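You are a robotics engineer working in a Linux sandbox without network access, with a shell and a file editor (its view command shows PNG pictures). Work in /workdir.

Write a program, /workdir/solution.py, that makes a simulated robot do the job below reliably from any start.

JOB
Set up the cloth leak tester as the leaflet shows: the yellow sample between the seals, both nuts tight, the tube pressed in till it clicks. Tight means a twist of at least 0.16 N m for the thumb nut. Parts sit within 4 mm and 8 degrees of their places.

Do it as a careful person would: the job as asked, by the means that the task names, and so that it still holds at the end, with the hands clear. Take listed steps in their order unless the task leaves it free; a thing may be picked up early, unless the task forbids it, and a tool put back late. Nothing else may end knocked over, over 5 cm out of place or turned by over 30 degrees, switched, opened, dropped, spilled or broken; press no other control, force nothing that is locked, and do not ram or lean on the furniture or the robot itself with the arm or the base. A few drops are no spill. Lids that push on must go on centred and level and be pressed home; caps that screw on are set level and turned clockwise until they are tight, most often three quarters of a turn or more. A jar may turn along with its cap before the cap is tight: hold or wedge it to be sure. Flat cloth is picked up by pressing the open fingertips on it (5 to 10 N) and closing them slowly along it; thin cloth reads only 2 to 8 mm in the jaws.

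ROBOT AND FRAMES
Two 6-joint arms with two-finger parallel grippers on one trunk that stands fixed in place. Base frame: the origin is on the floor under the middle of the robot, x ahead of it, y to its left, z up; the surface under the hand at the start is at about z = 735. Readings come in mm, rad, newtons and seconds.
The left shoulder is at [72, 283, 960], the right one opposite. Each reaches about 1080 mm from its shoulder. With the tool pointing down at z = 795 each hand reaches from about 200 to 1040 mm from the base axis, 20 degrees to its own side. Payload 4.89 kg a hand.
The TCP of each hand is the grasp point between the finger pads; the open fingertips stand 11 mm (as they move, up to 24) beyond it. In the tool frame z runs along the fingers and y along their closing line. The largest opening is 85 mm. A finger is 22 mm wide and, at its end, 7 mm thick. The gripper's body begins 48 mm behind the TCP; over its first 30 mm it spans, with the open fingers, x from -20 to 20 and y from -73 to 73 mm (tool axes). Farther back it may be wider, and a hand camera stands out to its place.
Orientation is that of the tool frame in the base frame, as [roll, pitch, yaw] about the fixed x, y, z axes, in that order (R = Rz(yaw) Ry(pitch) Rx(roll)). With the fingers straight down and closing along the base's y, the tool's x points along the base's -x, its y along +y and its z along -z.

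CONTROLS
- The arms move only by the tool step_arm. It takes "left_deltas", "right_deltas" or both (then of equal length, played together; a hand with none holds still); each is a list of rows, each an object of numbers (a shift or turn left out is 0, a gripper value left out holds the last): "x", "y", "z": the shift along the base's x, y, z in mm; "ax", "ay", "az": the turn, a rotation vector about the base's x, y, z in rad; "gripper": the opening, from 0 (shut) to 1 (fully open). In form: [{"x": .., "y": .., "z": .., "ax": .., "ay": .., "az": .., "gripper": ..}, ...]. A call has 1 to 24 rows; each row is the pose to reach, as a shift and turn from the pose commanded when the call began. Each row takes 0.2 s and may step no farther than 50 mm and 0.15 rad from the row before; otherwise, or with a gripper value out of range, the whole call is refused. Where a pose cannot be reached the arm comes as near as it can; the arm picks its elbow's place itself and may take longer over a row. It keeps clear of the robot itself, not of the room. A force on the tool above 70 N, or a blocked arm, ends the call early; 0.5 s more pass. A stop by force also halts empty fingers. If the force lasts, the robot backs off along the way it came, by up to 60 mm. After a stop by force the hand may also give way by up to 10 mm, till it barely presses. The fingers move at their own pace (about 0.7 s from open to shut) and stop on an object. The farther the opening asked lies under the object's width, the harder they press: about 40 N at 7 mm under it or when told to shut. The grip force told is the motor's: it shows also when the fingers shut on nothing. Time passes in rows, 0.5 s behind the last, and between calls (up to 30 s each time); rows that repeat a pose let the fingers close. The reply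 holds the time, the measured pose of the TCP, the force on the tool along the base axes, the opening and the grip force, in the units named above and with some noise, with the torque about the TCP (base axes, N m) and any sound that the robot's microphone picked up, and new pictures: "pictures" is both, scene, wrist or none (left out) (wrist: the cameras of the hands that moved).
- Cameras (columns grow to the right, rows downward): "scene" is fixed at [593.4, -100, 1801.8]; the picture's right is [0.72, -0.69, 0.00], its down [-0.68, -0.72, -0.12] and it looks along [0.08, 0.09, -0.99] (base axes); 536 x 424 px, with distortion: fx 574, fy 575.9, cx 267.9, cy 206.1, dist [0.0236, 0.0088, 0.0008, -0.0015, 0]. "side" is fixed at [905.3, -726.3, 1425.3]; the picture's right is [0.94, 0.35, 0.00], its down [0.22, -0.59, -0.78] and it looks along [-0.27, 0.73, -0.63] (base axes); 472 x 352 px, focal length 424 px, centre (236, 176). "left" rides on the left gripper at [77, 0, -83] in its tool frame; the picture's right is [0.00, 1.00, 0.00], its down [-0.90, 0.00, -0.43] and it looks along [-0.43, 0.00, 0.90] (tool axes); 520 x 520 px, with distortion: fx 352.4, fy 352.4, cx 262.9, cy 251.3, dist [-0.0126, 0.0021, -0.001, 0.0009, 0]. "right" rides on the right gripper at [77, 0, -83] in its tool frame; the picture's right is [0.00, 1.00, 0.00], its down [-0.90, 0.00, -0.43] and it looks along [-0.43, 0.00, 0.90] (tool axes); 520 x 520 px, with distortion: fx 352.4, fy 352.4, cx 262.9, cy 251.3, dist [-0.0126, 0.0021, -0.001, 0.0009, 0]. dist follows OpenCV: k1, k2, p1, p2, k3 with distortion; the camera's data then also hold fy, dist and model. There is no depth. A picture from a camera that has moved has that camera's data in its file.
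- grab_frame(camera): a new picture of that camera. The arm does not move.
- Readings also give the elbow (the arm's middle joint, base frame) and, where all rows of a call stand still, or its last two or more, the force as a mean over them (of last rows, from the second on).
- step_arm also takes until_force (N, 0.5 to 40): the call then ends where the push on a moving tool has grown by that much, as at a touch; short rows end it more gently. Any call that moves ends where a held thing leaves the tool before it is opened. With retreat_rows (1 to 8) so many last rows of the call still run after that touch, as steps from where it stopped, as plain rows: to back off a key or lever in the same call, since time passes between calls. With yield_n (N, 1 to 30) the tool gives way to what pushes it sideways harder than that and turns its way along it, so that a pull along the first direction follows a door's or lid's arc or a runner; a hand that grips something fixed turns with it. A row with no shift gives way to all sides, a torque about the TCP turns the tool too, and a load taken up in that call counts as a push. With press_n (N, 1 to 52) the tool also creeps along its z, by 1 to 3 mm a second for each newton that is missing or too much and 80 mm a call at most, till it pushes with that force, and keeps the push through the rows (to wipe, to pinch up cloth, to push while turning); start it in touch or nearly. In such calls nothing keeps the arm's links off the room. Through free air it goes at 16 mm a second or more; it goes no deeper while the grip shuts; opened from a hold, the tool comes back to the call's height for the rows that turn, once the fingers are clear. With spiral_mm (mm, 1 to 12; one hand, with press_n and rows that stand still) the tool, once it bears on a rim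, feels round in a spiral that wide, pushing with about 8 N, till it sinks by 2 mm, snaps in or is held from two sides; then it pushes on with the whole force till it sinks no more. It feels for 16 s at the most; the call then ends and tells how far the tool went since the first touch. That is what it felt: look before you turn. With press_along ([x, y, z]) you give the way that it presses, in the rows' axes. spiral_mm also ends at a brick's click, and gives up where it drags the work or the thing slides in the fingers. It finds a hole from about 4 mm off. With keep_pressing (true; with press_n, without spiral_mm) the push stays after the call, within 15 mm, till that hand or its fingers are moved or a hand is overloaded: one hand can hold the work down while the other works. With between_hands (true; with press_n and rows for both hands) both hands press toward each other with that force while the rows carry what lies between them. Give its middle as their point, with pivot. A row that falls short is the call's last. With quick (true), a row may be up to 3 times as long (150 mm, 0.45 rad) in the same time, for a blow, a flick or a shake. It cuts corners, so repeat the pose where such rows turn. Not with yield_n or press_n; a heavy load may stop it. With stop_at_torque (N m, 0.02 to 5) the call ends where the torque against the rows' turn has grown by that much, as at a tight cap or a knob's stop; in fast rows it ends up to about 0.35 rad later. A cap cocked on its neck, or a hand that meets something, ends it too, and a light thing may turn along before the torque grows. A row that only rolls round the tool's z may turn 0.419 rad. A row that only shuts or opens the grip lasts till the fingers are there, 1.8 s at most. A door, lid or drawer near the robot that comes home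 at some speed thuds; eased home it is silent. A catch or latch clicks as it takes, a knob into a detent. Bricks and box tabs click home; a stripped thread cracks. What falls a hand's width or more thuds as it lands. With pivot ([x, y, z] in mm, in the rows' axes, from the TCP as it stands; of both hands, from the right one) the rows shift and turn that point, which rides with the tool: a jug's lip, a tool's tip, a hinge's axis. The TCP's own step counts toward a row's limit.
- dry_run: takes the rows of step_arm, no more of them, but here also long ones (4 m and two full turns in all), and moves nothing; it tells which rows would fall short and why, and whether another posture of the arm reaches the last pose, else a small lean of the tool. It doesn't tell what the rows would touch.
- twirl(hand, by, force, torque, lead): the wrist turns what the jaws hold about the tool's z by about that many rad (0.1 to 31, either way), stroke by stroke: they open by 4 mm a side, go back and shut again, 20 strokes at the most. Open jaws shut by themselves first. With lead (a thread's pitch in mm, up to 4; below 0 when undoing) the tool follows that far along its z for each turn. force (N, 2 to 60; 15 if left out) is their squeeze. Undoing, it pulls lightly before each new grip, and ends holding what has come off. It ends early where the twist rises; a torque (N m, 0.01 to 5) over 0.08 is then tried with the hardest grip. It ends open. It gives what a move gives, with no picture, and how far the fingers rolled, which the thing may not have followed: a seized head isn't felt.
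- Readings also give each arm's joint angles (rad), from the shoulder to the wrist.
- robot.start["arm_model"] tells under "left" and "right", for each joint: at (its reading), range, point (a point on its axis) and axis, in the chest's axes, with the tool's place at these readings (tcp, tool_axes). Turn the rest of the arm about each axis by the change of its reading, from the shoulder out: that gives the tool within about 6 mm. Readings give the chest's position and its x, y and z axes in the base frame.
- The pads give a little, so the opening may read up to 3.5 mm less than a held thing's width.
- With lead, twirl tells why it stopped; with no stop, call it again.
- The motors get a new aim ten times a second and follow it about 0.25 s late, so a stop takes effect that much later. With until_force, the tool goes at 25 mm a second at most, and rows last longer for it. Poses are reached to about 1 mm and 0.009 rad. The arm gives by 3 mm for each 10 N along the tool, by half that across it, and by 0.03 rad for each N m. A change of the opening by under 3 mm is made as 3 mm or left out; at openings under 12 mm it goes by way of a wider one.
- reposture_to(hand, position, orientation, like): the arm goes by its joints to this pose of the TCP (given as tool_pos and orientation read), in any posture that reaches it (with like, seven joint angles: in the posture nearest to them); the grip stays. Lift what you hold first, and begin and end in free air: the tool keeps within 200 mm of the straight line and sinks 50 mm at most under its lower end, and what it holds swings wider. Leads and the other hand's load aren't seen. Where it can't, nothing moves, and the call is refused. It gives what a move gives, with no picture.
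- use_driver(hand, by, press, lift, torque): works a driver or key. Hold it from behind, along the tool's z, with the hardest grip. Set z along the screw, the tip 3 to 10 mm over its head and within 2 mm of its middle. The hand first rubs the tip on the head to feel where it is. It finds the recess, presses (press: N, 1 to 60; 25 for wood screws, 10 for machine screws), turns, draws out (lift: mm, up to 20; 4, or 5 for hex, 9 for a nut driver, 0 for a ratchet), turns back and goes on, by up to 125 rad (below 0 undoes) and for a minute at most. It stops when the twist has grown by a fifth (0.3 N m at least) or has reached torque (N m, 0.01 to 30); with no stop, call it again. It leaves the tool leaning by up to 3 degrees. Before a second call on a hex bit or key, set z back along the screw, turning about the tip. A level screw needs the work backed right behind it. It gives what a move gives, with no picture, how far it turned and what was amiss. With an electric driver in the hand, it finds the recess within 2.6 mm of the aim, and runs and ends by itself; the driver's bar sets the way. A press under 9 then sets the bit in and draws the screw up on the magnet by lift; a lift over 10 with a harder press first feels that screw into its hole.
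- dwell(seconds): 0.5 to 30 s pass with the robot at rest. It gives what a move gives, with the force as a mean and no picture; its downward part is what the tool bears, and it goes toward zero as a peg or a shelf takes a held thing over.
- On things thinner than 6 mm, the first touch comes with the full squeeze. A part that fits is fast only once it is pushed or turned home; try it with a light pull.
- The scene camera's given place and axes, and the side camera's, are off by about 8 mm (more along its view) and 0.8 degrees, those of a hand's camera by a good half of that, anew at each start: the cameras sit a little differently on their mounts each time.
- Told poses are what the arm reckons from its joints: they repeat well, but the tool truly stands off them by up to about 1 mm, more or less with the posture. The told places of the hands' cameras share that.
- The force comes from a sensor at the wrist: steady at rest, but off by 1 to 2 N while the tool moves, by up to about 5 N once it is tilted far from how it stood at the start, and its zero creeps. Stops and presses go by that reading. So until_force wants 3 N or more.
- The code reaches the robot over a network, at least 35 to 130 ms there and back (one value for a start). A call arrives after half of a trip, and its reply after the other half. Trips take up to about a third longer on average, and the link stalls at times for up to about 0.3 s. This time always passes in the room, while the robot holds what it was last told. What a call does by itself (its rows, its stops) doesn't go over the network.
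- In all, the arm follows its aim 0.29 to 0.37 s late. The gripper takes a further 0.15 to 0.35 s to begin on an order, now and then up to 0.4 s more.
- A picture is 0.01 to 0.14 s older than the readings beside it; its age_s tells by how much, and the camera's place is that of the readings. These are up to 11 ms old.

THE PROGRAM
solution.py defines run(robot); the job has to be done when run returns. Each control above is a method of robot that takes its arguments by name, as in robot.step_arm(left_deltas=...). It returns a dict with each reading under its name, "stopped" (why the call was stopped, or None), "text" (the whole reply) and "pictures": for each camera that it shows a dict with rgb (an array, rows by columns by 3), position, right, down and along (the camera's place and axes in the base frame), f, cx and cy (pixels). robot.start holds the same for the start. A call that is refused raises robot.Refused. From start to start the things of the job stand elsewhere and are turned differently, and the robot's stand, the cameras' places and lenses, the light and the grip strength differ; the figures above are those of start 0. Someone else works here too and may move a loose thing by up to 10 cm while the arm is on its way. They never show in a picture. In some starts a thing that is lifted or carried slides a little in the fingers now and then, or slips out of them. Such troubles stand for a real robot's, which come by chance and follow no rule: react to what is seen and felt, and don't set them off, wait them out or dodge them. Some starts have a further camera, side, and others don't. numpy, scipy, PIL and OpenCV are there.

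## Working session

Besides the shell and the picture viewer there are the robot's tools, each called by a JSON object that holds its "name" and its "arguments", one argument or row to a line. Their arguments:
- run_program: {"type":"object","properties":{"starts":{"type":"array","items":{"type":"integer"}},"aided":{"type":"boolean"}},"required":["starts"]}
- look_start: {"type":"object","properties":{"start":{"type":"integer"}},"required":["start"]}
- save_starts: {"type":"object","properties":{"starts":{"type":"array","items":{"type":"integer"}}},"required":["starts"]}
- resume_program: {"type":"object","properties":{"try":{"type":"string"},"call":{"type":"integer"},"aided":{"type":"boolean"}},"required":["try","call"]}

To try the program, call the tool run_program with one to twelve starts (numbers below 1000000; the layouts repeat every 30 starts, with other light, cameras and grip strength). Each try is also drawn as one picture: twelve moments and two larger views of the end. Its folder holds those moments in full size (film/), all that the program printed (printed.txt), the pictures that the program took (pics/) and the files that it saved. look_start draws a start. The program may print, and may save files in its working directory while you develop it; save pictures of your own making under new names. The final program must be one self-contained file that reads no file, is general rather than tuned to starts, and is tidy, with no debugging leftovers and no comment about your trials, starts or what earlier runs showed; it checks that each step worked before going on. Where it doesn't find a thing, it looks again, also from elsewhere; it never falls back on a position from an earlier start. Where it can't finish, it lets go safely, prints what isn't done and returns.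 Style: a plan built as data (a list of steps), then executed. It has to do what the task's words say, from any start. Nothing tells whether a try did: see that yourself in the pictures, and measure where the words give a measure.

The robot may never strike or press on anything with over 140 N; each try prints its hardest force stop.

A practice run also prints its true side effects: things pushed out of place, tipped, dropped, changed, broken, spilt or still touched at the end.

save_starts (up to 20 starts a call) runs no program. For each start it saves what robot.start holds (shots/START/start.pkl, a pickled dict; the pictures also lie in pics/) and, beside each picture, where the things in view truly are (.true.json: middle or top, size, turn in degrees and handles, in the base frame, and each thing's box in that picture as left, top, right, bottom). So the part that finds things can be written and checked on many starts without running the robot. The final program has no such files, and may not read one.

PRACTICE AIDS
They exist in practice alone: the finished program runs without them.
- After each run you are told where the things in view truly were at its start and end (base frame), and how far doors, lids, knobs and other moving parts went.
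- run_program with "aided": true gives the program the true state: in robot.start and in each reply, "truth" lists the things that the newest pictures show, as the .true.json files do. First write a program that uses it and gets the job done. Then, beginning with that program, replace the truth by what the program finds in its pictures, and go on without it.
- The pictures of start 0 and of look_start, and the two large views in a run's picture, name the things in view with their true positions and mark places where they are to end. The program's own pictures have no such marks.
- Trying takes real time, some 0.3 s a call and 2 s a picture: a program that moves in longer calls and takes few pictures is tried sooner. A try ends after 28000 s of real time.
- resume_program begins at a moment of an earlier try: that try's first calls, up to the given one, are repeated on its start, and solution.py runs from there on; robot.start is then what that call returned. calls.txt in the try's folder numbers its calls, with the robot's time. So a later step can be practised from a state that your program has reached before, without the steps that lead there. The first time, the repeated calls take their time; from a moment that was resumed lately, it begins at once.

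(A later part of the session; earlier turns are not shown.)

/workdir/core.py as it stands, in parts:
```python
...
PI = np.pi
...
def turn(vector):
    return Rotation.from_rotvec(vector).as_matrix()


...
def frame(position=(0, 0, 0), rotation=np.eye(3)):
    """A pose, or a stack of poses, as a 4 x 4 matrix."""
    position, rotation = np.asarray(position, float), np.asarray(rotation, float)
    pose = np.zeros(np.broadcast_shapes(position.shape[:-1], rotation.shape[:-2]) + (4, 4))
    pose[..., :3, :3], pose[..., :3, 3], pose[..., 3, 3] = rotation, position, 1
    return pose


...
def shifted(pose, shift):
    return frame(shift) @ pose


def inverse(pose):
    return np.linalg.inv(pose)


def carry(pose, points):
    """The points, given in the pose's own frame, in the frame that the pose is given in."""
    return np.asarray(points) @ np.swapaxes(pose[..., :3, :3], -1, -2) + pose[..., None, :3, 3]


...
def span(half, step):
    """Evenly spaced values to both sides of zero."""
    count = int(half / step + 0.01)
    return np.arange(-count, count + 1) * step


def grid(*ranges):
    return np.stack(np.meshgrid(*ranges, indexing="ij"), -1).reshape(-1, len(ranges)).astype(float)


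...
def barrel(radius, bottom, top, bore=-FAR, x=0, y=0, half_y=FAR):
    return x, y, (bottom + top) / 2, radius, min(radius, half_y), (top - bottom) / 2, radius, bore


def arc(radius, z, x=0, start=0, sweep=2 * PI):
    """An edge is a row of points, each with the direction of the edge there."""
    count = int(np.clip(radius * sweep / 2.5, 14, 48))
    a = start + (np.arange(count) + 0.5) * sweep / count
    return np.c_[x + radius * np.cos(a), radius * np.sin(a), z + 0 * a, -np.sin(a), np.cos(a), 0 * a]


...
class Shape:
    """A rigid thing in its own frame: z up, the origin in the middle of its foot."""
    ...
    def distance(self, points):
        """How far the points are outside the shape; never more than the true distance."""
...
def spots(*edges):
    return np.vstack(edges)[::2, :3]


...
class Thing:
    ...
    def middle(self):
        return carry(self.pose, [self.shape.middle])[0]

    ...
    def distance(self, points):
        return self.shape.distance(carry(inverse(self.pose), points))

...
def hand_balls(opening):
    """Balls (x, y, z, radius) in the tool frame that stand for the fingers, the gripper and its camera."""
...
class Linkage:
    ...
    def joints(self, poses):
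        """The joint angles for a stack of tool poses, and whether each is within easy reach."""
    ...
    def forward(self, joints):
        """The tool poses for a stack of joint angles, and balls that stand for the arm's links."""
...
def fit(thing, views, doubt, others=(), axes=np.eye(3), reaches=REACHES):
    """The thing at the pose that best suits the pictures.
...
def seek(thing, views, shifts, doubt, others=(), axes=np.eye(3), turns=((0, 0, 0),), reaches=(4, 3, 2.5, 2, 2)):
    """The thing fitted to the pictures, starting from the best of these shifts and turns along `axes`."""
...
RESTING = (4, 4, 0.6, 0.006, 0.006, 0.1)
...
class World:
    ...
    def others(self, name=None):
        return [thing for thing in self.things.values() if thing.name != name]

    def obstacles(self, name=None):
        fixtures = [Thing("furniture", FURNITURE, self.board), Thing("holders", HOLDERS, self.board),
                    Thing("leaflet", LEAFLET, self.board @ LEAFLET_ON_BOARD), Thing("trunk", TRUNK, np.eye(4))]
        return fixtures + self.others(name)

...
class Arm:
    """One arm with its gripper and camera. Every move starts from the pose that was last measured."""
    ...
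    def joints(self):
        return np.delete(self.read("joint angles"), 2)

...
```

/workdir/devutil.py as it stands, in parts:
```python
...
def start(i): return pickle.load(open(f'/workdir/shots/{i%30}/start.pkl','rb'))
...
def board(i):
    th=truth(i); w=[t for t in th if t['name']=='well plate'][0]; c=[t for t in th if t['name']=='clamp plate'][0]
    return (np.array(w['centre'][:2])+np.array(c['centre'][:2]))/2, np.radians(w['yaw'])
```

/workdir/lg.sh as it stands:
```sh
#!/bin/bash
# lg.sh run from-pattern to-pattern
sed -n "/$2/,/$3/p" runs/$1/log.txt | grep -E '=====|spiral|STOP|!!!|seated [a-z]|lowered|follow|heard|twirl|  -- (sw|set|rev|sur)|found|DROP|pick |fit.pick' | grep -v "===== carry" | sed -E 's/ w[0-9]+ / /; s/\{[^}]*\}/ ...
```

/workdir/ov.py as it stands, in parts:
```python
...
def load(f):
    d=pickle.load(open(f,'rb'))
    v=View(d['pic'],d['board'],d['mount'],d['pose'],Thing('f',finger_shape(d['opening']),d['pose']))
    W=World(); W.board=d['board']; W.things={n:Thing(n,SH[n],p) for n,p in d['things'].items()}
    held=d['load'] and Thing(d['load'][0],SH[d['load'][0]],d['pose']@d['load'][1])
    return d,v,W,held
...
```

View /workdir/v/a.png

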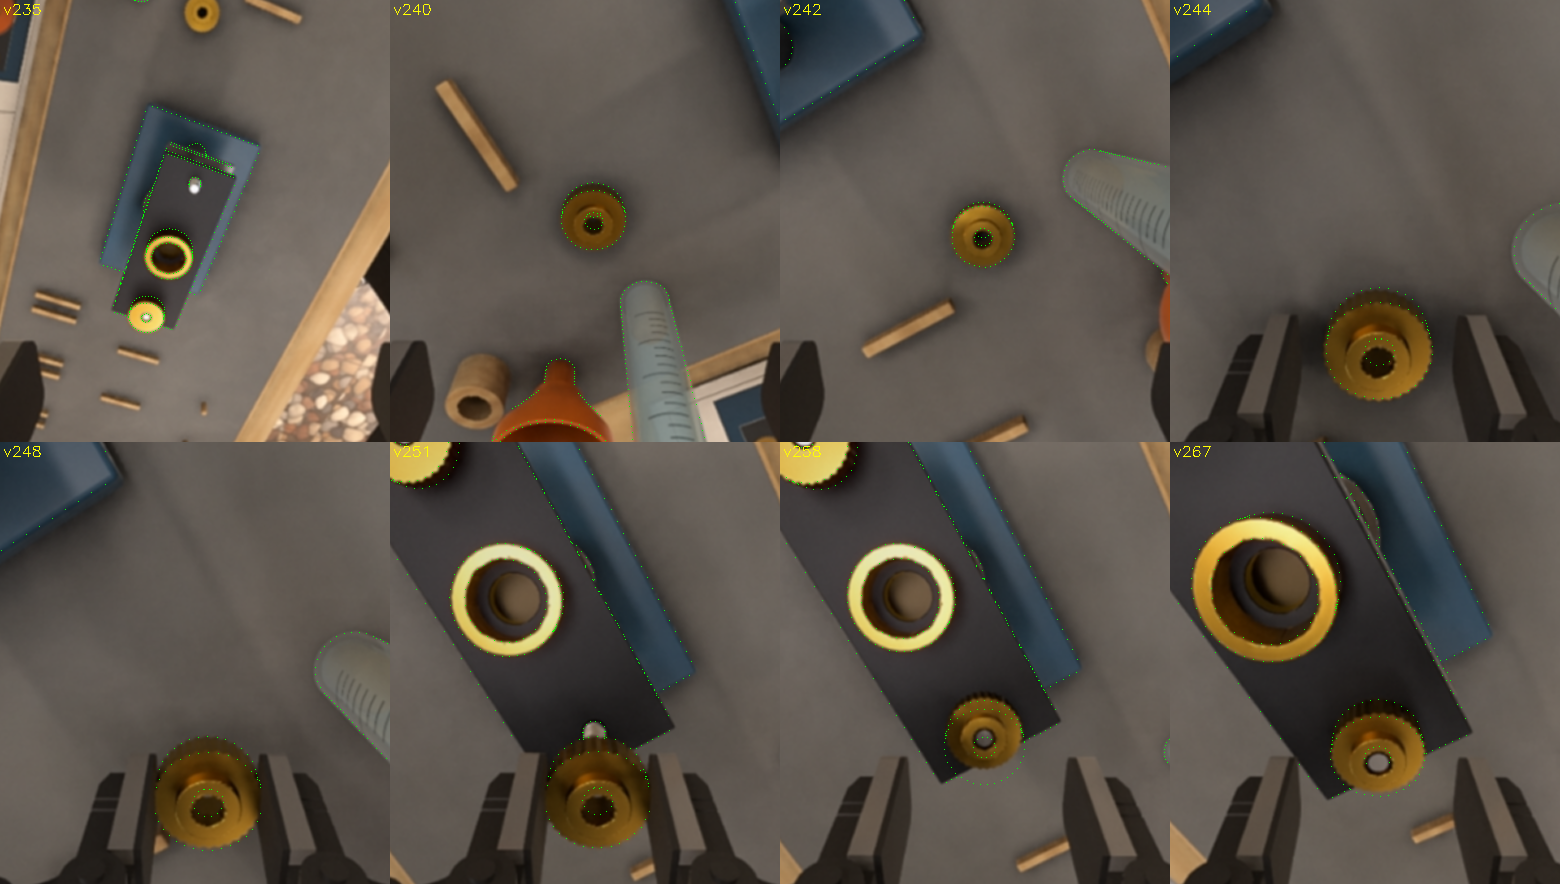

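```bash
cd /workdir && ./lg.sh 032_start273 'DROP nut 2' 'zzzz' 110 | head -42; echo ------; ./lg.sh 032_start275 'DROP nut 1' 'zzzz' 110 | head -75; echo -----;  sed -n '/DROP well/,$p' runs/032_start285/log.txt | cut -c1-330 | sed -E 's/ w[0-9]+ / /; s/ +/ /g' | head -20
```

```text
 DROP nut 2 at [164.8 -85.6 105. ]
!!! Trouble: the nut 2 slipped out of the fingers
 found 0.78 [160.7 -96.3 2.4] tilt 1
 follow nut 2 0.77 [160.7 -96.2 2.4] tilt 0
 fit[pick_up] nut 2 0.39 tool deg [-0. -0. 0.]
 fit[pick_up] nut 2 0.53 tool deg [-0. 0. 0.]
318 t969 20r err [-0.6 0.2 15.5] z 893.3 w 28.7 25.5 STOP row 12: force 
 lowered to [ 57.82 -0.3 117.12]
319 t971 3r g42 err [0. 0. 0.] z 893.3 w 43.2 0.0 heard: thud
 seated nut 2 0.06 [-0.1 0.5]
 -- review
 seated nut 2 0.05 [-0.1 0.2]
!!! Trouble: the nut 2 does not sit where it should
 found 0.59 [ 3.9 20.3 121.5] tilt 24
 -- survey
 found 0.53 [270.1 109.5 18. ] tilt 3
 found 0.42 [-304. -165.7 12.6] tilt 80
!!! Trouble: there is no way to take the nut 2
 found 0.45 [ 1.5 17.3 120.3] tilt 23
 -- survey
 found 0.46 [-360.5 -169.8 3.8] tilt 106
 found 0.39 [-399.3 -165.3 15.4] tilt 81
 -- survey
 found 0.42 [126.9 167.4 5.8] tilt 83
 found 0.51 [269.8 109.7 18.6] tilt 5
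!!! Trouble: there is no way to take the nut 2
 found 0.58 [270.9 110.4 17.3] tilt 5
 -- survey
 found 0.48 [ 382. -170.4 4.5] tilt 103
 found 0.41 [-354.8 -172.8 -6.5] tilt 101
!!! Trouble: there is no way to take the nut 2
 found 0.57 [271. 110.1 17.4] tilt 4
 -- survey
 found 0.45 [-301.3 -170.2 4.9] tilt 106
 found 0.39 [-400.2 -165.6 14.4] tilt 80
 -- survey
 found 0.35 [135.4 164.8 14. ] tilt 82
!!! Trouble: there is no way to take the nut 2
 found 0.54 [270.3 110.4 17.4] tilt 4
 -- survey
 found 0.44 [-294.8 -170.3 4.1] tilt 106
 found 0.46 [-401.5 -169.4 -6.6] tilt 79
------
 DROP nut 1 at [ -58.1 -106.2 105.7]
!!! Trouble: the nut 1 slipped out of the fingers
 found 0.71 [ -79.3 -142.3 7.3] tilt 180
 pick right cost 2.9 hand tilt 20 hold tilt 160
 follow nut 1 0.81 [ -79.4 -142.3 7.1] tilt 180
 pick right cost 2.9 hand tilt 20 hold tilt 160
 fit[pick_up] nut 1 0.55 tool deg [ 0. -0. 0.]
 fit[pick_up] nut 1 0.61 tool deg [ 0. -0. 0.]
 -- set_down
323 t877 20r err [-0.3 -0.3 5.1] z 772.3 w 28.7 30.6 STOP row 20: force 
 lowered to [ 0.13 -140.61 12.04]
 -- review
 pick right cost 2.9 hand tilt 20 hold tilt 160
 follow nut 1 0.78 [ 0.3 -120.2 5.6] tilt 180
 pick right cost 2.9 hand tilt 20 hold tilt 160
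 fit[pick_up] nut 1 0.62 tool deg [ 0. -0. 0.]
 fit[pick_up] nut 1 0.62 tool deg [ 0. -0. 0.]
 -- set_down
342 t969 19r err [0.9 0.1 5.7] z 772.3 w 28.1 37.4 STOP row 18: force 
 lowered to [ -30.53 -140.72 13.65]
 -- review
 pick right cost 2.9 hand tilt 20 hold tilt 160
 follow nut 1 0.77 [ -29.8 -119.5 6.9] tilt 180
 pick right cost 2.9 hand tilt 20 hold tilt 160
 fit[pick_up] nut 1 0.62 tool deg [ 0. -0. 0.]
 fit[pick_up] nut 1 0.62 tool deg [ 0. -0. 0.]
 -- set_down
362 t1066 19r err [-0.5 -0.4 5.2] z 771.7 w 28.7 31.9 STOP row 18: force 
 lowered to [ 29.49 -142.66 13.65]
 -- review
 pick right cost 2.9 hand tilt 20 hold tilt 160
 follow nut 1 0.76 [ 30.3 -121.5 6.7] tilt 180
 pick right cost 2.9 hand tilt 20 hold tilt 160
 fit[pick_up] nut 1 0.61 tool deg [ 0. -0. 0.]
 fit[pick_up] nut 1 0.64 tool deg [ 0. -0. 0.]
 -- set_down
382 t1157 19r err [-0.5 0. 6.3] z 764.0 w 28.1 30.4 STOP row 18: force 
 lowered to [ 28.6 -149.64 13.89]
 -- review
!!! Trouble: no hold on the nut 1 gets it to its seat
 pick right cost 3.5 hand tilt 30 hold tilt 60
 follow nut 1 0.51 [ 28.9 -124.1 9.5] tilt 96
 pick right cost 4.3 hand tilt 26 hold tilt 70
 fit[pick_up] nut 1 0.27 tool deg [ 0. 0. -0.1]
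 fit[pick_up] nut 1 0.34 tool deg [ 0.3 -0. -0.7]
!!! Trouble: the nut 1 is not between the fingers
 pick right cost 4.6 hand tilt 26 hold tilt 70
 follow nut 1 0.64 [ 34.2 -167.2 5.8] tilt 77
 pick right cost 1.6 hand tilt 47 hold tilt 30
 follow nut 1 0.79 [ 29.4 -120.6 14.2] tilt 90
 pick right cost 3.8 hand tilt 30 hold tilt 60
 follow nut 1 0.65 [ 29.4 -122.6 14.7] tilt 90
 pick right cost 3.7 hand tilt 30 hold tilt 60
406 t1262 23r g42 err [ 1. 0. 10.4] z 785.9 w 42.2 0.1 STOP row 23: force 
!!! Trouble: the fingers met something on their way to the nut 1
 pick right cost 4.0 hand tilt 30 hold tilt 60
 follow nut 1 0.64 [ 9.7 -167.9 3.1] tilt 73
 pick right cost 1.4 hand tilt 53 hold tilt 20
 follow nut 1 0.75 [ 29.3 -120.9 14.2] tilt 90
 pick right cost 4.1 hand tilt 30 hold tilt 60
 follow nut 1 0.63 [ 29.3 -122.7 14.6] tilt 90
 pick right cost 4.0 hand tilt 30 hold tilt 60
415 t1315 23r g42 err [ 0.6 0. 10.5] z 785.9 w 42.2 0.0 STOP row 23: force 
!!! Trouble: the fingers met something on their way to the nut 1
 pick right cost 4.4 hand tilt 30 hold tilt 60
 follow nut 1 0.66 [ 11.2 -166.7 7.4] tilt 73
 pick right cost 1.4 hand tilt 53 hold tilt 20
 follow nut 1 0.74 [ 29.3 -120.6 14.3] tilt 90
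 pick right cost 4.4 hand tilt 30 hold tilt 60
 follow nut 1 0.62 [ 29.3 -122.7 14.8] tilt 90
 pick right cost 4.3 hand tilt 30 hold tilt 60
424 t1370 23r g42 err [ 0.9 -0.4 10.1] z 785.6 w 43.2 0.0 STOP row 22: force 
!!! Trouble: the fingers met something on their way to the nut 1
 pick right cost 4.7 hand tilt 30 hold tilt 60
 follow nut 1 0.64 [ 17.7 -168.1 2.4] tilt 74
-----
 DROP well plate at [-120.4 -98.5 110.3]
169 t547 6r g68 d [ 0. -0. 64.3] err [-0.4 0.2 0.1] z 876.5 F [ 0.5 -1.2 -0.3] w 68.0 0.0 
!!! Trouble: the well plate slipped out of the fingers
 -- recover
170 t549 3r g80 d [0. 0. 0.] err [ 0.1 0. -0.1] z 876.4 F [ 0.3 -1. -0.5] w 80.0 0.0 
171 t553 16r d [ 0. 0. 125.] err [ 0.3 -0.6 0.2] z 1001.6 F [-0.1 -0.9 -0.7] w 80.0 0.3 
===== carry_out put well plate
 -- locate put well plate
 -- look_closely put well plate
172 t556 16r g85 d [-60.1 0.7 -15.5] err [14.7 -1.7 11. ] z 997.1 F [ 0.6 -1.2 0.3] w 85.2 0.2 right hand out of reach, approached as far as the arm can: row 10 (row 10: the arm would meet the robot's body; short by 3.0 mm and 0.087 rad)
!!! Trouble: the arm was stopped on its way: the arm fell short
 -- recover
173 t557 3r g85 d [0. 0. 0.] err [0. 0.1 0. ] z 997.1 F [ 0.4 -0.8 0.1] w 85.2 0.1 
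174 t561 16r d [ 0. 0. 125.] err [-0.2 0.2 -0.8] z 1121.3 F [ 0.6 -0.5 -0.5] w 85.2 0.1 
===== carry_out put well plate
 -- locate put well plate
 -- look_closely put well plate
175 t562 8r g85 d [ -14.5 1.4 -135.2] err [ 9.9 -2.2 100.4] z 1086.5 F [ 0.6 -0.6 -0.3] w 85.2 0.0 right hand out of reach, approached as far as the arm can: row 3 (row 3: the arm would meet the robot's body; short by 27.0 mm and 0.105 rad)
!!! Trouble: the arm was stopped on its way: the arm fell short
 -- recover
```

```bash
cd /workdir && export OMP_NUM_THREADS=1 && sed -n '/^315 /,/^328 /p;/^400 /,/^409 /p' runs/032_start275/log.txt | cut -c1-200 | sed -E 's/ w[0-9]+ / /; s/ +/ /g'; ls runs/032_start275/v3[12]*.pkl runs/032_start275/v40*.pkl | sed 's/.*\///' | tr '\n' ' '; cat src/30_body.py
```

```text
315 t832 1r {'pictures': 'wrist'} d [0. 0. 0.] err [0. 0. 0.2] z 860.4 F [-0.9 -1.6 -0.2] w 84.8 0.0 
 follow nut 1 0.81 [ -79.4 -142.3 7.1] tilt 180
 pick right cost 2.9 hand tilt 20 hold tilt 160
316 t860 23r {'until_force': 8} g42 d [-10.3 18.5 -88. ] err [-0.2 0.7 -0. ] z 772.4 F [-1.2 -1.1 -0.3] w 42.9 0.1 
317 t861 1r {'pictures': 'wrist'} d [0. 0. 0.] err [0. 0. 0.2] z 772.6 F [-1. -1.5 -0.2] w 42.9 0.1 
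 fit[pick_up] nut 1 0.55 tool d [0.25 0.2 0.24] deg [ 0. -0. 0.]
 fit[pick_up] nut 1 0.61 tool d [-0. 0. 0.49] deg [ 0. -0. 0.]
318 t862 3r g20 d [0. 0. 0.] err [0. 0. 0.] z 772.6 F [-1.2 -1.6 0.1] w 28.7 30.4 
319 t864 4r d [ 0. 0. 32.] err [-0.2 -0.2 -0.3] z 804.3 F [-1.7 -1.1 -1.3] w 28.7 30.5 
320 t865 1r {'pictures': 'wrist'} d [0. 0. 0.] err [-0.1 0. -0.3] z 804.0 F [-1.5 -1.1 -0.9] w 28.7 30.6 
 load nut 1 0.69 d [-0.92 -0.02 1.24] deg [ 0. -1.8 0.1]
 -- set_down
321 t868 9r d [ 71.3 -41.6 10.4] err [ 0.4 -0.5 0.8] z 815.2 F [-1.4 -0.9 0.1] w 28.7 31.3 
322 t872 20r {'until_force': 6} d [ 0. 0. -24.] err [ 0.3 0.4 -0.8] z 790.4 F [-1.9 -1.6 -0.6] w 28.7 30.9 
323 t877 20r {'until_force': 6} d [ -0.3 -0.4 -23.2] err [-0.3 -0.3 5.1] z 772.3 F [-1.6 -1. -0.3] w 28.7 30.6 STOP row 20: force 
 lowered to [ 0.13 -140.61 12.04]
324 t879 3r g42 d [0. 0. 0.] err [0. 0. 0.] z 772.3 F [-1.7 -1. -0.2] w 43.2 0.0 
325 t881 7r d [ 0. 0. 40.] err [0.1 0.3 0.2] z 812.5 F [-1.6 -0.8 -0.9] w 43.2 0.0 
 -- review
326 t886 23r g85 d [ 49.7 138.6 169.3] err [-0.1 0.5 -0.6] z 981.2 F [ 0.2 -0.5 0.8] w 85.1 0.2 
327 t887 1r {'pictures': 'wrist'} d [0. 0. 0.] err [ 0. -0.1 0. ] z 981.2 F [ 0.2 -0.4 0.7] w 85.1 0.1 
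328 t892 19r g85 d [15.8 1. 0.6] err [-0. 0.1 0.5] z 982.3 F [-0.8 -1. -0.8] w 85.1 0.1 
400 t1226 5r g85 d [ 18.9 18.4 -39.3] err [ 0.1 -0. -1. ] z 857.6 F [ 1.1 -0.9 -0.7] w 85.1 0.0 
401 t1227 1r {'pictures': 'wrist'} d [0. 0. 0.] err [0. 0. 0.2] z 857.8 F [ 1. -0.7 -0.6] w 85.1 0.0 
 follow nut 1 0.64 [ 34.2 -167.2 5.8] tilt 77
 pick right cost 1.6 hand tilt 47 hold tilt 30
402 t1235 18r g85 d [-103.2 -110.1 -20.2] err [-0.2 -0.3 0.7] z 838.3 F [-1.7 1.3 2.7] w 85.1 0.0 
403 t1236 1r {'pictures': 'wrist'} d [0. 0. 0.] err [ 0. 0. -0.3] z 838.0 F [-1.6 1.1 2.8] w 85.1 0.0 
 follow nut 1 0.79 [ 29.4 -120.6 14.2] tilt 90
 pick right cost 3.8 hand tilt 30 hold tilt 60
404 t1249 19r g85 d [109.3 116.4 21. ] err [0. 0.2 0.6] z 859.6 F [ 1.4 -1. 0.4] w 85.1 0.0 
405 t1250 1r {'pictures': 'wrist'} d [0. 0. 0.] err [0.1 0. 0.1] z 859.7 F [ 1.3 -0.9 0.3] w 85.1 0.1 
 follow nut 1 0.65 [ 29.4 -122.6 14.7] tilt 90
 pick right cost 3.7 hand tilt 30 hold tilt 60
406 t1262 23r {'until_force': 8} g42 d [-22.7 -22.9 -84.2] err [ 1. 0. 10.4] z 785.9 F [ 0.3 -1.3 0.6] w 42.2 0.1 STOP row 23: force 
!!! Trouble: the fingers met something on their way to the nut 1
 -- recover
407 t1264 3r g54 d [0. 0. 0.] err [-0.6 -0.1 0.8] z 786.7 F [-0.4 -2.6 2.3] w 54.5 0.1 
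408 t1268 16r d [ 0. 0. 125.] err [-0.4 0.1 -1.1] z 910.6 F [ 1. -1. -0.7] w 54.5 0.0 
===== carry_out put nut 1
 pick right cost 4.0 hand tilt 30 hold tilt 60
409 t1276 5r g85 d [ 21.4 21.1 -51.2] err [-0. 0.4 0.2] z 859.6 F [ 0.9 -1.1 -0.4] w 85.1 0.0 
v310.pkl v313.pkl v315.pkl v317.pkl v320.pkl v327.pkl v329.pkl v401.pkl v403.pkl v405.pkl # -------------------------------------------------------------------------------- the robot's body

FULL_OPENING = 85
DOWN = frame(rotation=np.diag([-1, 1, -1]))
CAMERA = frame((77, 0, -83), np.array([[0, 1, 0], [-0.9024, 0, -0.431], [-0.431, 0, 0.9024]]).T)
PADS = Shape(
    [block(11, 3.3, -26, 11, y=side * 45.9) for side in (-1, 1)],
    [line(np.multiply(a, (1, side, 1)), np.multiply(b, (1, side, 1))) for side in (-1, 1) for a, b in (
        ((11, 42.6, 11), (11, 49.2, 11)), ((11, 42.6, 11), (-11, 42.6, 11)), ((11, 42.6, 11), (11, 42.6, -26)),
        ((11, 49.2, 11), (11, 49.2, -26)), ((-11, 42.6, 11), (-11, 42.6, -26)), ((11, 42.6, -26), (-11, 42.6, -26)))],
    (), ("any", np.array([(12, 46, 0), (12, -46, 0)])))


def fingertip(opening):
    """How far the fingertips stand beyond the TCP: the fingers swing forward as they shut."""
    return 11 + 0.95 * (np.sqrt(57.15 ** 2 - (opening / 2 - 4.9) ** 2) - 43)


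@lru_cache(maxsize=None)
def finger_shape(opening):
    """The fingers as the hand camera sees them, drawn a little large."""
    inner, tip = opening / 2, fingertip(opening)
    layers = [(12, -0.5, 9, 37, -1.5), (10, 4, 17, 30, 6), (14, 4, 32, 60, 24), (21, -4, 45, 100, 42)]
    return Shape([block(half, (outside - inside) / 2, tip - back, tip - front, y=y * (inner + (inside + outside) / 2))
                  for half, inside, outside, back, front in layers for y in (-1, 1)])


@lru_cache(maxsize=None)
def hand_balls(opening):
    """Balls (x, y, z, radius) in the tool frame that stand for the fingers, the gripper and its camera."""
    inner, tip = opening / 2, fingertip(opening)
    finger = [(x, inner + y, tip - back, 0) for x in (-11, -4, 4, 11) for y in (0, 7) for back in (0, 8)]
    finger += [(x, inner, tip - back, 0) for x in (-11, 0, 11) for back in (16, 26, 36)]
    finger += [(x, inner + y, tip - back, r) for x in (-5, 5)
               for y, back, r in ((7, 17, 6), (10, 27, 8), (17, 38, 10), (22, 52, 11))]
    finger += [(x, y, z, r) for x in (-10, 10) for y, z, r in
               ((inner + 3, tip - 52, 9), (inner / 2 + 9, -52, 9), (24, -62, 12), (42, -66, 12))]
    finger += [(0, 46 + inner / 4, -66, 17)]
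    body = [(x, 0, -60, 12) for x in (-10, 0, 10)] + [(0, y, -102, 38) for y in (-12, 12)]
    body += [(0, 0, z, 43) for z in (-130, -165, -200)] + [(0, 0, -245, 60), (50, 0, -105, 16), (82, 0, -94, 30)]
    return np.array(finger + [(x, -y, z, r) for x, y, z, r in finger] + body, float)


class Linkage:
    """The kinematics of an arm, elbow up. The left arm is the mirror image of the right one."""

    def __init__(self, model, chest):
        points, axes = np.array(model["point"]) + chest, np.array(model["axis"])
        self.mirror = np.diag([1, np.sign(axes[0][2]), 1, 1])
        self.shoulder, self.origin = points[0], points[0] * np.diag(self.mirror)[:3]
        self.upper = norm(np.cross(points[3] - points[0], axes[1]))
        self.fore = norm(np.cross(points[4] - points[3], axes[1]))
        self.aside = abs((points[5] - points[0]) @ axes[1])
        self.wrist = norm(np.cross(points[6] - points[5], axes[6]))
        self.tool = abs((np.array(model["tcp"]) + chest - points[5]) @ axes[6])
        self.low, self.high = np.delete(np.array(model["range"]), 2, 0).T
        self.low = np.maximum(self.low + 0.08, (-2, -FAR, 0.25, -FAR, 0.45, -FAR))
        self.high = np.minimum(self.high - 0.08, (2, FAR, FAR, FAR, PI - 0.45, FAR))

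    def joints(self, poses):
        """The joint angles for a stack of tool poses, and whether each is within easy reach."""
        poses = self.mirror @ poses @ self.mirror
        x, y, z = (poses[:, :3, 3] - self.tool * poses[:, :3, 2] - self.origin).T
        out = np.sqrt(np.maximum(x * x + y * y - self.aside ** 2, 1))
        pan = np.arctan2(y, x) - np.arctan2(self.aside, out)
        hand = (spun(Z, -pan) @ poses @ DOWN)[:, :3, :3]
        pitch, lean = np.arctan2(hand[:, 0, 2], hand[:, 2, 2]), np.arcsin(np.clip(-hand[:, 1, 2], -1, 1))
        roll = np.arctan2(hand[:, 1, 0], hand[:, 1, 1])
        out, z = out - self.wrist * np.cos(pitch), z + self.wrist * np.sin(pitch)
        stretch = (out * out + z * z - self.upper ** 2 - self.fore ** 2) / (2 * self.upper * self.fore)
        elbow = np.arccos(np.clip(stretch, -1, 1))
        lift = np.arctan2(out, z) - np.arctan2(self.fore * np.sin(elbow), self.upper + self.fore * np.cos(elbow))
        joints = np.c_[pan, lift, elbow, lift + elbow - pitch, PI / 2 - lean, -roll]
        return joints, ((joints > self.low) & (joints < self.high)).all(1)

    def forward(self, joints):
        """The tool poses for a stack of joint angles, and balls that stand for the arm's links."""
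        pan, lift, elbow, bend, lean, roll = joints.T
        plane = frame(self.origin) @ spun(Z, pan)
        upper = plane @ spun(Y, lift) @ frame(self.upper * Z)
        fore = upper @ spun(Y, elbow) @ frame(self.fore * Z)
        wrist = fore @ spun(Y, -bend) @ frame(self.aside * Y)
        tool = wrist @ frame(self.wrist * X) @ spun(X, PI / 2 - lean) @ spun(Z, -roll) @ DOWN @ frame(self.tool * Z)
        links = [(upper, [(0, -137, -back, 62) for back in (0, 100, 200, 300)] + [(0, 0, 0, 68)]),
                 (fore, [(0, 0, -back, 45) for back in (70, 140, 210, 280)] + [(0, -12, 0, 52)]),
                 (wrist, [(0, -65, 0, 45), (-12, 0, 0, 52), (45, 0, 0, 45)])]
        centres = np.concatenate([carry(self.mirror @ link, np.array(balls)[:, :3]) for link, balls in links], 1)
        return self.mirror @ tool @ self.mirror, centres, np.array([b[3] for _, balls in links for b in balls])
```

```bash
cd /workdir && export OMP_NUM_THREADS=1 && python3 ov.py 0.75 4 runs/032_start275/v{317,320,401,403,405}.pkl runs/032_start273/v{314,321,323}.pkl 2>&1 | tail -1; ls runs/032_start273/v3[012]*.pkl | sed 's/.*\///' | tr '\n' ' '
cat > t47.py <<'EOF'
from ov import *
np.set_printoptions(suppress=True,precision=2)
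def nut(h,rh=8): return Shape([barrel(14.4,h,15,bore=4),barrel(rh,0,h,bore=4)],[arc(14.2,15),arc(4,15),arc(14.2,h),arc(rh,0),arc(4,0)],[(0,h,15,14.3,14.3)],("brass",spots(arc(7,15),arc(11,15),arc(11,h))),fallen=(PI,PI/2))
for run,calls,part in (('032_start274',(240,242,244),'nut 2'),('032_start275',(315,317),'nut 1'),('032_start275',(403,405),'nut 1')):
    L=[load(f'runs/{run}/v{c:03d}.pkl') for c in calls]; views=[l[1] for l in L]; W=L[-1][2]; t0=W.things[part]
    for h in (4,5,5.5,6,7):
      for rh in (8,8.5):
        s=nut(h,rh); p=t0.pose
        if run.endswith('274'): p=frame(np.r_[t0.middle[:2],W.board[2,3]+15],turn(PI*Y))
        t=fit(Thing(part,s,p),views,(2,2,2,.02,.02,.02),W.others(part))
        print(run,h,rh,'%.3f'%t.match,carry(inverse(W.board),[t.middle])[0],'%.0f'%np.degrees(t.tilt))
EOF
python3 t47.py
```

```text
FileNotFoundError: [Errno 2] No such file or directory: 'runs/032_start273/v323.pkl'
v300.pkl v303.pkl v305.pkl v307.pkl v311.pkl v314.pkl v316.pkl v321.pkl v324.pkl v326.pkl v329.pkl 032_start274 4 8 0.748 [168.52  54.46   7.03] 180
032_start274 4 8.5 0.755 [168.58  54.43   7.12] 180
032_start274 5 8 0.761 [168.55  54.53   7.74] 180
032_start274 5 8.5 0.768 [168.59  54.51   7.71] 180
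032_start274 5.5 8 0.752 [168.53  54.55   8.11] 180
032_start274 5.5 8.5 0.761 [168.58  54.52   8.01] 179
032_start274 6 8 0.732 [168.51  54.57   8.32] 179
032_start274 6 8.5 0.739 [168.59  54.56   8.12] 179
032_start274 7 8 0.665 [168.57  54.58   8.12] 179
032_start274 7 8.5 0.676 [168.64  54.55   7.93] 179
032_start275 4 8 0.710 [ -79.68 -142.01    5.99] 180
032_start275 4 8.5 0.707 [ -79.75 -142.03    7.  ] 180
032_start275 5 8 0.723 [ -79.66 -142.      6.74] 180
032_start275 5 8.5 0.728 [ -79.71 -142.04    7.03] 180
032_start275 5.5 8 0.725 [ -79.66 -142.01    7.2 ] 180
032_start275 5.5 8.5 0.733 [ -79.71 -142.01    7.38] 180
032_start275 6 8 0.727 [ -79.65 -142.01    7.58] 180
032_start275 6 8.5 0.743 [ -79.7 -142.     7.7] 180
032_start275 7 8 0.720 [ -79.64 -142.01    8.4 ] 180
032_start275 7 8.5 0.738 [ -79.7  -141.98    8.37] 179
032_start275 4 8 0.618 [  29.46 -121.85   14.64] 90
032_start275 4 8.5 0.596 [  29.46 -121.78   14.62] 90
032_start275 5 8 0.608 [  29.42 -121.97   14.42] 91
032_start275 5 8.5 0.535 [  29.46 -121.69   14.27] 90
032_start275 5.5 8 0.546 [  29.42 -121.68   14.19] 91
032_start275 5.5 8.5 0.479 [  29.47 -121.42   14.05] 90
032_start275 6 8 0.529 [  29.41 -121.63   14.11] 91
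032_start275 6 8.5 0.508 [  29.46 -121.55   14.  ] 91
032_start275 7 8 0.502 [  29.38 -121.6    14.11] 91
032_start275 7 8.5 0.478 [  29.45 -121.48   13.97] 91
```

```bash
cd /workdir && export OMP_NUM_THREADS=1 && grep -B8 -m1 "found 0.53 .270" runs/032_start273/log.txt | grep pictures | cut -c1-12; n=$(grep -B8 -m1 "found 0.53 .270" runs/032_start273/log.txt | grep pictures | tail -1 | cut -d' ' -f1 | tr -d L); python3 ov.py 0.75 4 runs/032_start275/v{317,320,329,401,403,405}.pkl runs/032_start273/v{316,$n}.pkl 2>&1 | tail -1; ls runs/032_start275/film
```

```text
348 t1053 w1
351 t1062 w1
354 t1070 w1
00_0s.png
01_42s.png
02_120s.png
03_174s.png
04_254s.png
05_348s.png
06_545s.png
07_755s.png
08_977s.png
09_1170s.png
10_1444s.png
11_1651s.png
```

View /workdir/v/a.png

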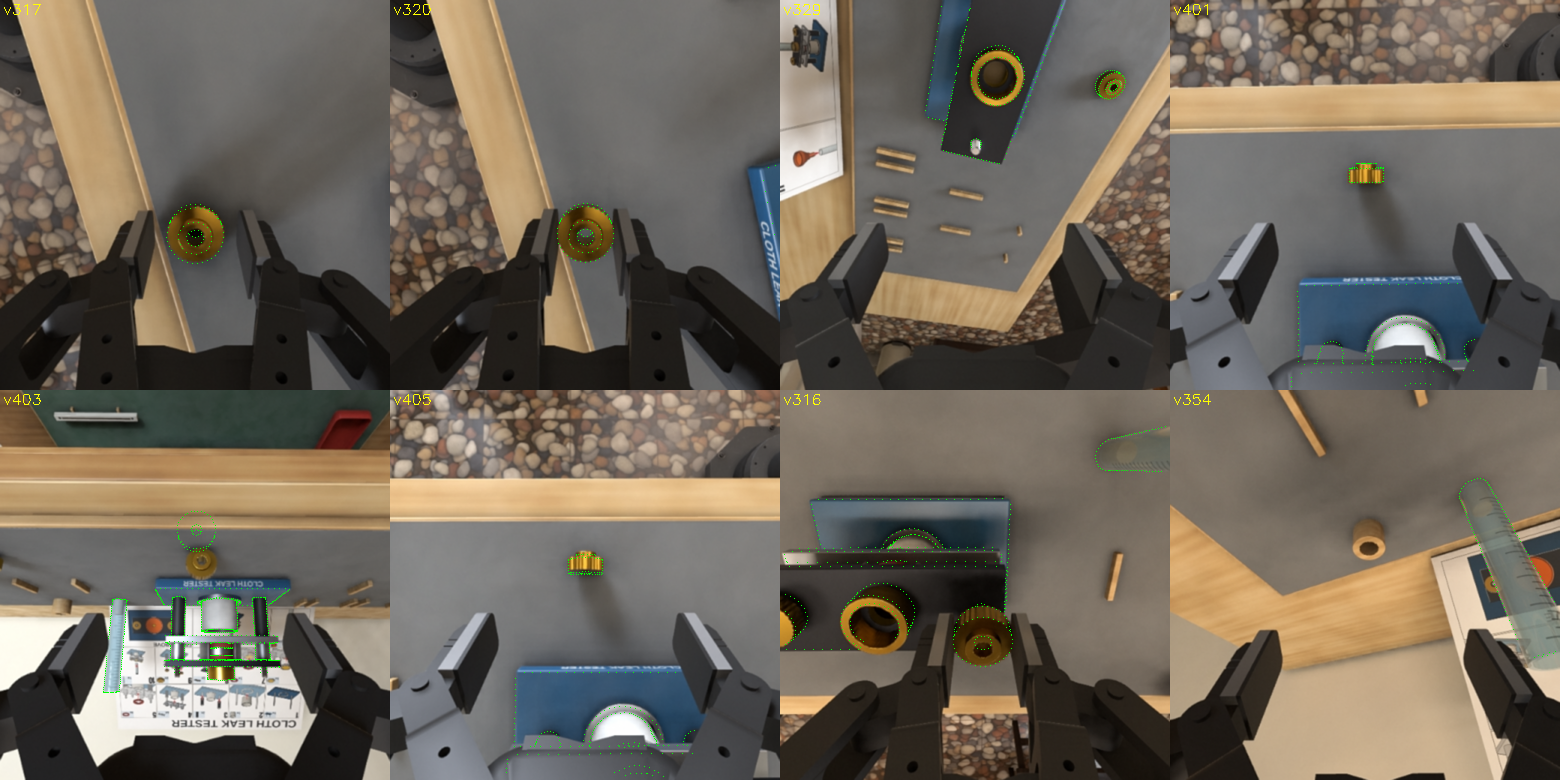

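```bash
cd /workdir && export OMP_NUM_THREADS=1 && cat > t48.py <<'EOF'
from ov import *
import devutil
np.set_printoptions(suppress=True,precision=1,linewidth=200)
class R: pass
r=R(); r.start=devutil.start(5)
d,v,W,held=load('runs/032_start275/v405.pkl')
arm=Arm(r,'right',W)
pose=shifted(d['pose'],np.array([-22.7+1,-22.9,-84.2+10.4]))
print('tool in board',(inverse(W.board)@pose).round(2))
q=arm.linkage.joints(pose[None])[0]; print(q)
tools,c,rad=arm.linkage.forward(q); balls=hand_balls(42)
C=np.vstack([c[0],carry(tools[0],balls[:,:3])]); Rr=np.r_[rad,balls[:,3]]
for t in W.obstacles():
    g=t.distance(C)-Rr; i=g.argmin()
    if g[i]<40: print(t.name,'%.1f'%g[i],i,carry(inverse(pose),[C[i]])[0],Rr[i])
# holder
L=[load(f'runs/032_start273/v{c}.pkl') for c in (348,351,354)]; views=[l[1] for l in L]; W=L[-1][2]
s=Shape([barrel(14,0,25,bore=8)],[arc(14,25),arc(8,25),arc(14,0)],[(0,0,25,14,14)],("any",spots(arc(11,25))))
t=seek(Thing('h',s,W.board@frame((265,110,0))),views,grid(span(12,.5),span(12,.5),[0]),RESTING); print('holder',t.match,carry(inverse(W.board),[t.middle]))
# 285
r.start=devutil.start(15)
import glob
f=sorted(glob.glob('runs/032_start285/v*.pkl'))[-1]; d,v,W,held=load(f); arm=Arm(r,'right',W); print(f,W.board[:3,3])
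EOF
python3 t48.py; grep -n "t55[3-9]\|t56[0-9]" runs/032_start285/log.txt | cut -c1-100; tail -12 runs/032_start285/log.txt | cut -c1-250; cat devutil.py | head -20
```

```text
tool in board [[   0.    -1.    -0.    30.2]
 [  -0.9    0.    -0.5 -104. ]
 [   0.5    0.    -0.9   41.1]
 [   0.     0.     0.     1. ]]
[[ 0.2  1.   0.9  1.5  1.8 -0.5]]
furniture 16.2 57 [-11.  -28.   22.2] 0.0
base 27.3 102 [   0.    0. -130.] 43.0
well plate 24.7 101 [   0.   12. -102.] 38.0
clamp plate 12.9 102 [   0.    0. -130.] 43.0
seal 1 32.6 101 [   0.   12. -102.] 38.0
hoop 27.2 101 [   0.   12. -102.] 38.0
seal 2 24.1 101 [   0.   12. -102.] 38.0
nut 1 6.8 17 [-4.  21.  22.2] 0.0
holder 0.5919364907513246 [[270.6 109.1  12.8]]
runs/032_start285/v167.pkl [ 445.  -550.1  745.4]
275:171 t553 w1014 16r   d [  0.   0. 125.] err [ 0.3 -0.6  0.2] z 1001.6 F [-0.1 -0.9 -0.7] w 80.0 
279:172 t556 w1016 16r  g85 d [-60.1   0.7 -15.5] err [14.7 -1.7 11. ] z 997.1 F [ 0.6 -1.2  0.3] w 
282:173 t557 w1017 3r  g85 d [0. 0. 0.] err [0.  0.1 0. ] z 997.1 F [ 0.4 -0.8  0.1] w 85.2 0.1  
283:174 t561 w1020 16r   d [  0.   0. 125.] err [-0.2  0.2 -0.8] z 1121.3 F [ 0.6 -0.5 -0.5] w 85.2 
287:175 t562 w1021 8r  g85 d [ -14.5    1.4 -135.2] err [  9.9  -2.2 100.4] z 1086.5 F [ 0.6 -0.6 -0
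290:176 t564 w1022 3r  g85 d [0. 0. 0.] err [0.1 0.2 0.1] z 1086.6 F [ 0.7 -0.5 -0.1] w 85.2 0.0  
294:177 t565 w1023 7r  g85 d [ -10.     2.  -100.5] err [ 9.9 -1.9 97.6] z 1083.7 F [ 0.3 -0.7  0.1]
297:178 t566 w1024 3r  g85 d [0. 0. 0.] err [ 0.   0.  -0.1] z 1083.6 F [ 0.3 -0.7  0.1] w 85.2 0.0 
301:179 t567 w1025 7r  g85 d [ -9.9   1.9 -97.5] err [ 9.9 -2.  95. ] z 1081.1 F [ 0.2 -0.7  0.2] w 
304:180 t568 w1026 3r  g85 d [0. 0. 0.] err [0.  0.  0.1] z 1081.2 F [ 0.2 -0.7  0.1] w 85.2 0.1  
!!! Trouble: the arm was stopped on its way: the arm fell short
  -- recover
188 t578 w1034 3r  g85 d [0. 0. 0.] err [0. 0. 0.] z 1076.7 F [ 0.5 -0.5  0. ] w 85.2 0.0  
===== carry_out put well plate
  -- locate put well plate
  -- look_closely put well plate
189 t579 w1035 6r  g85 d [ -8.6   1.9 -90.6] err [ 8.6 -1.9 90.6] z 1076.7 F [ 0.2 -0.5 -0.1] w 85.2 0.0  right hand out of reach, approached as far as the arm can: row 1 (row 1: the arm would meet the robot's body; short by 13.0 mm and 0.052 rad)
!!! Trouble: the arm was stopped on its way: the arm fell short
  -- recover
190 t580 w1036 3r  g85 d [0. 0. 0.] err [0. 0. 0.] z 1076.7 F [ 0.1 -0.5 -0.1] w 85.2 0.1  
!!! Not done: put the well plate, put the seal 1, put the hoop, put the seal 2, put the clamp plate, put the nut 1, tighten the nut 1, put the nut 2, tighten the nut 2, tighten the nut 1, put the tube, press the tube, put the funnel
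191 t582 w1037 8r  g85 d [ 47.7 145.4  80.8] err [ 0.5  0.7 -0.6] z 1156.9 F [ 0.2 -1.1 -0.2] w 85.2 0.1  
import pickle, json, glob, numpy as np
def start(i): return pickle.load(open(f'/workdir/shots/{i%30}/start.pkl','rb'))
def truth(i):
    th={}
    for f in glob.glob(f'/workdir/shots/{i%30}/pics/*.true.json'):
        for t in json.load(open(f))['things']: th[(t['name'],tuple(t.get('centre',[])))]=t
    return list(th.values())
def board(i):
    th=truth(i); w=[t for t in th if t['name']=='well plate'][0]; c=[t for t in th if t['name']=='clamp plate'][0]
    return (np.array(w['centre'][:2])+np.array(c['centre'][:2]))/2, np.radians(w['yaw'])
```

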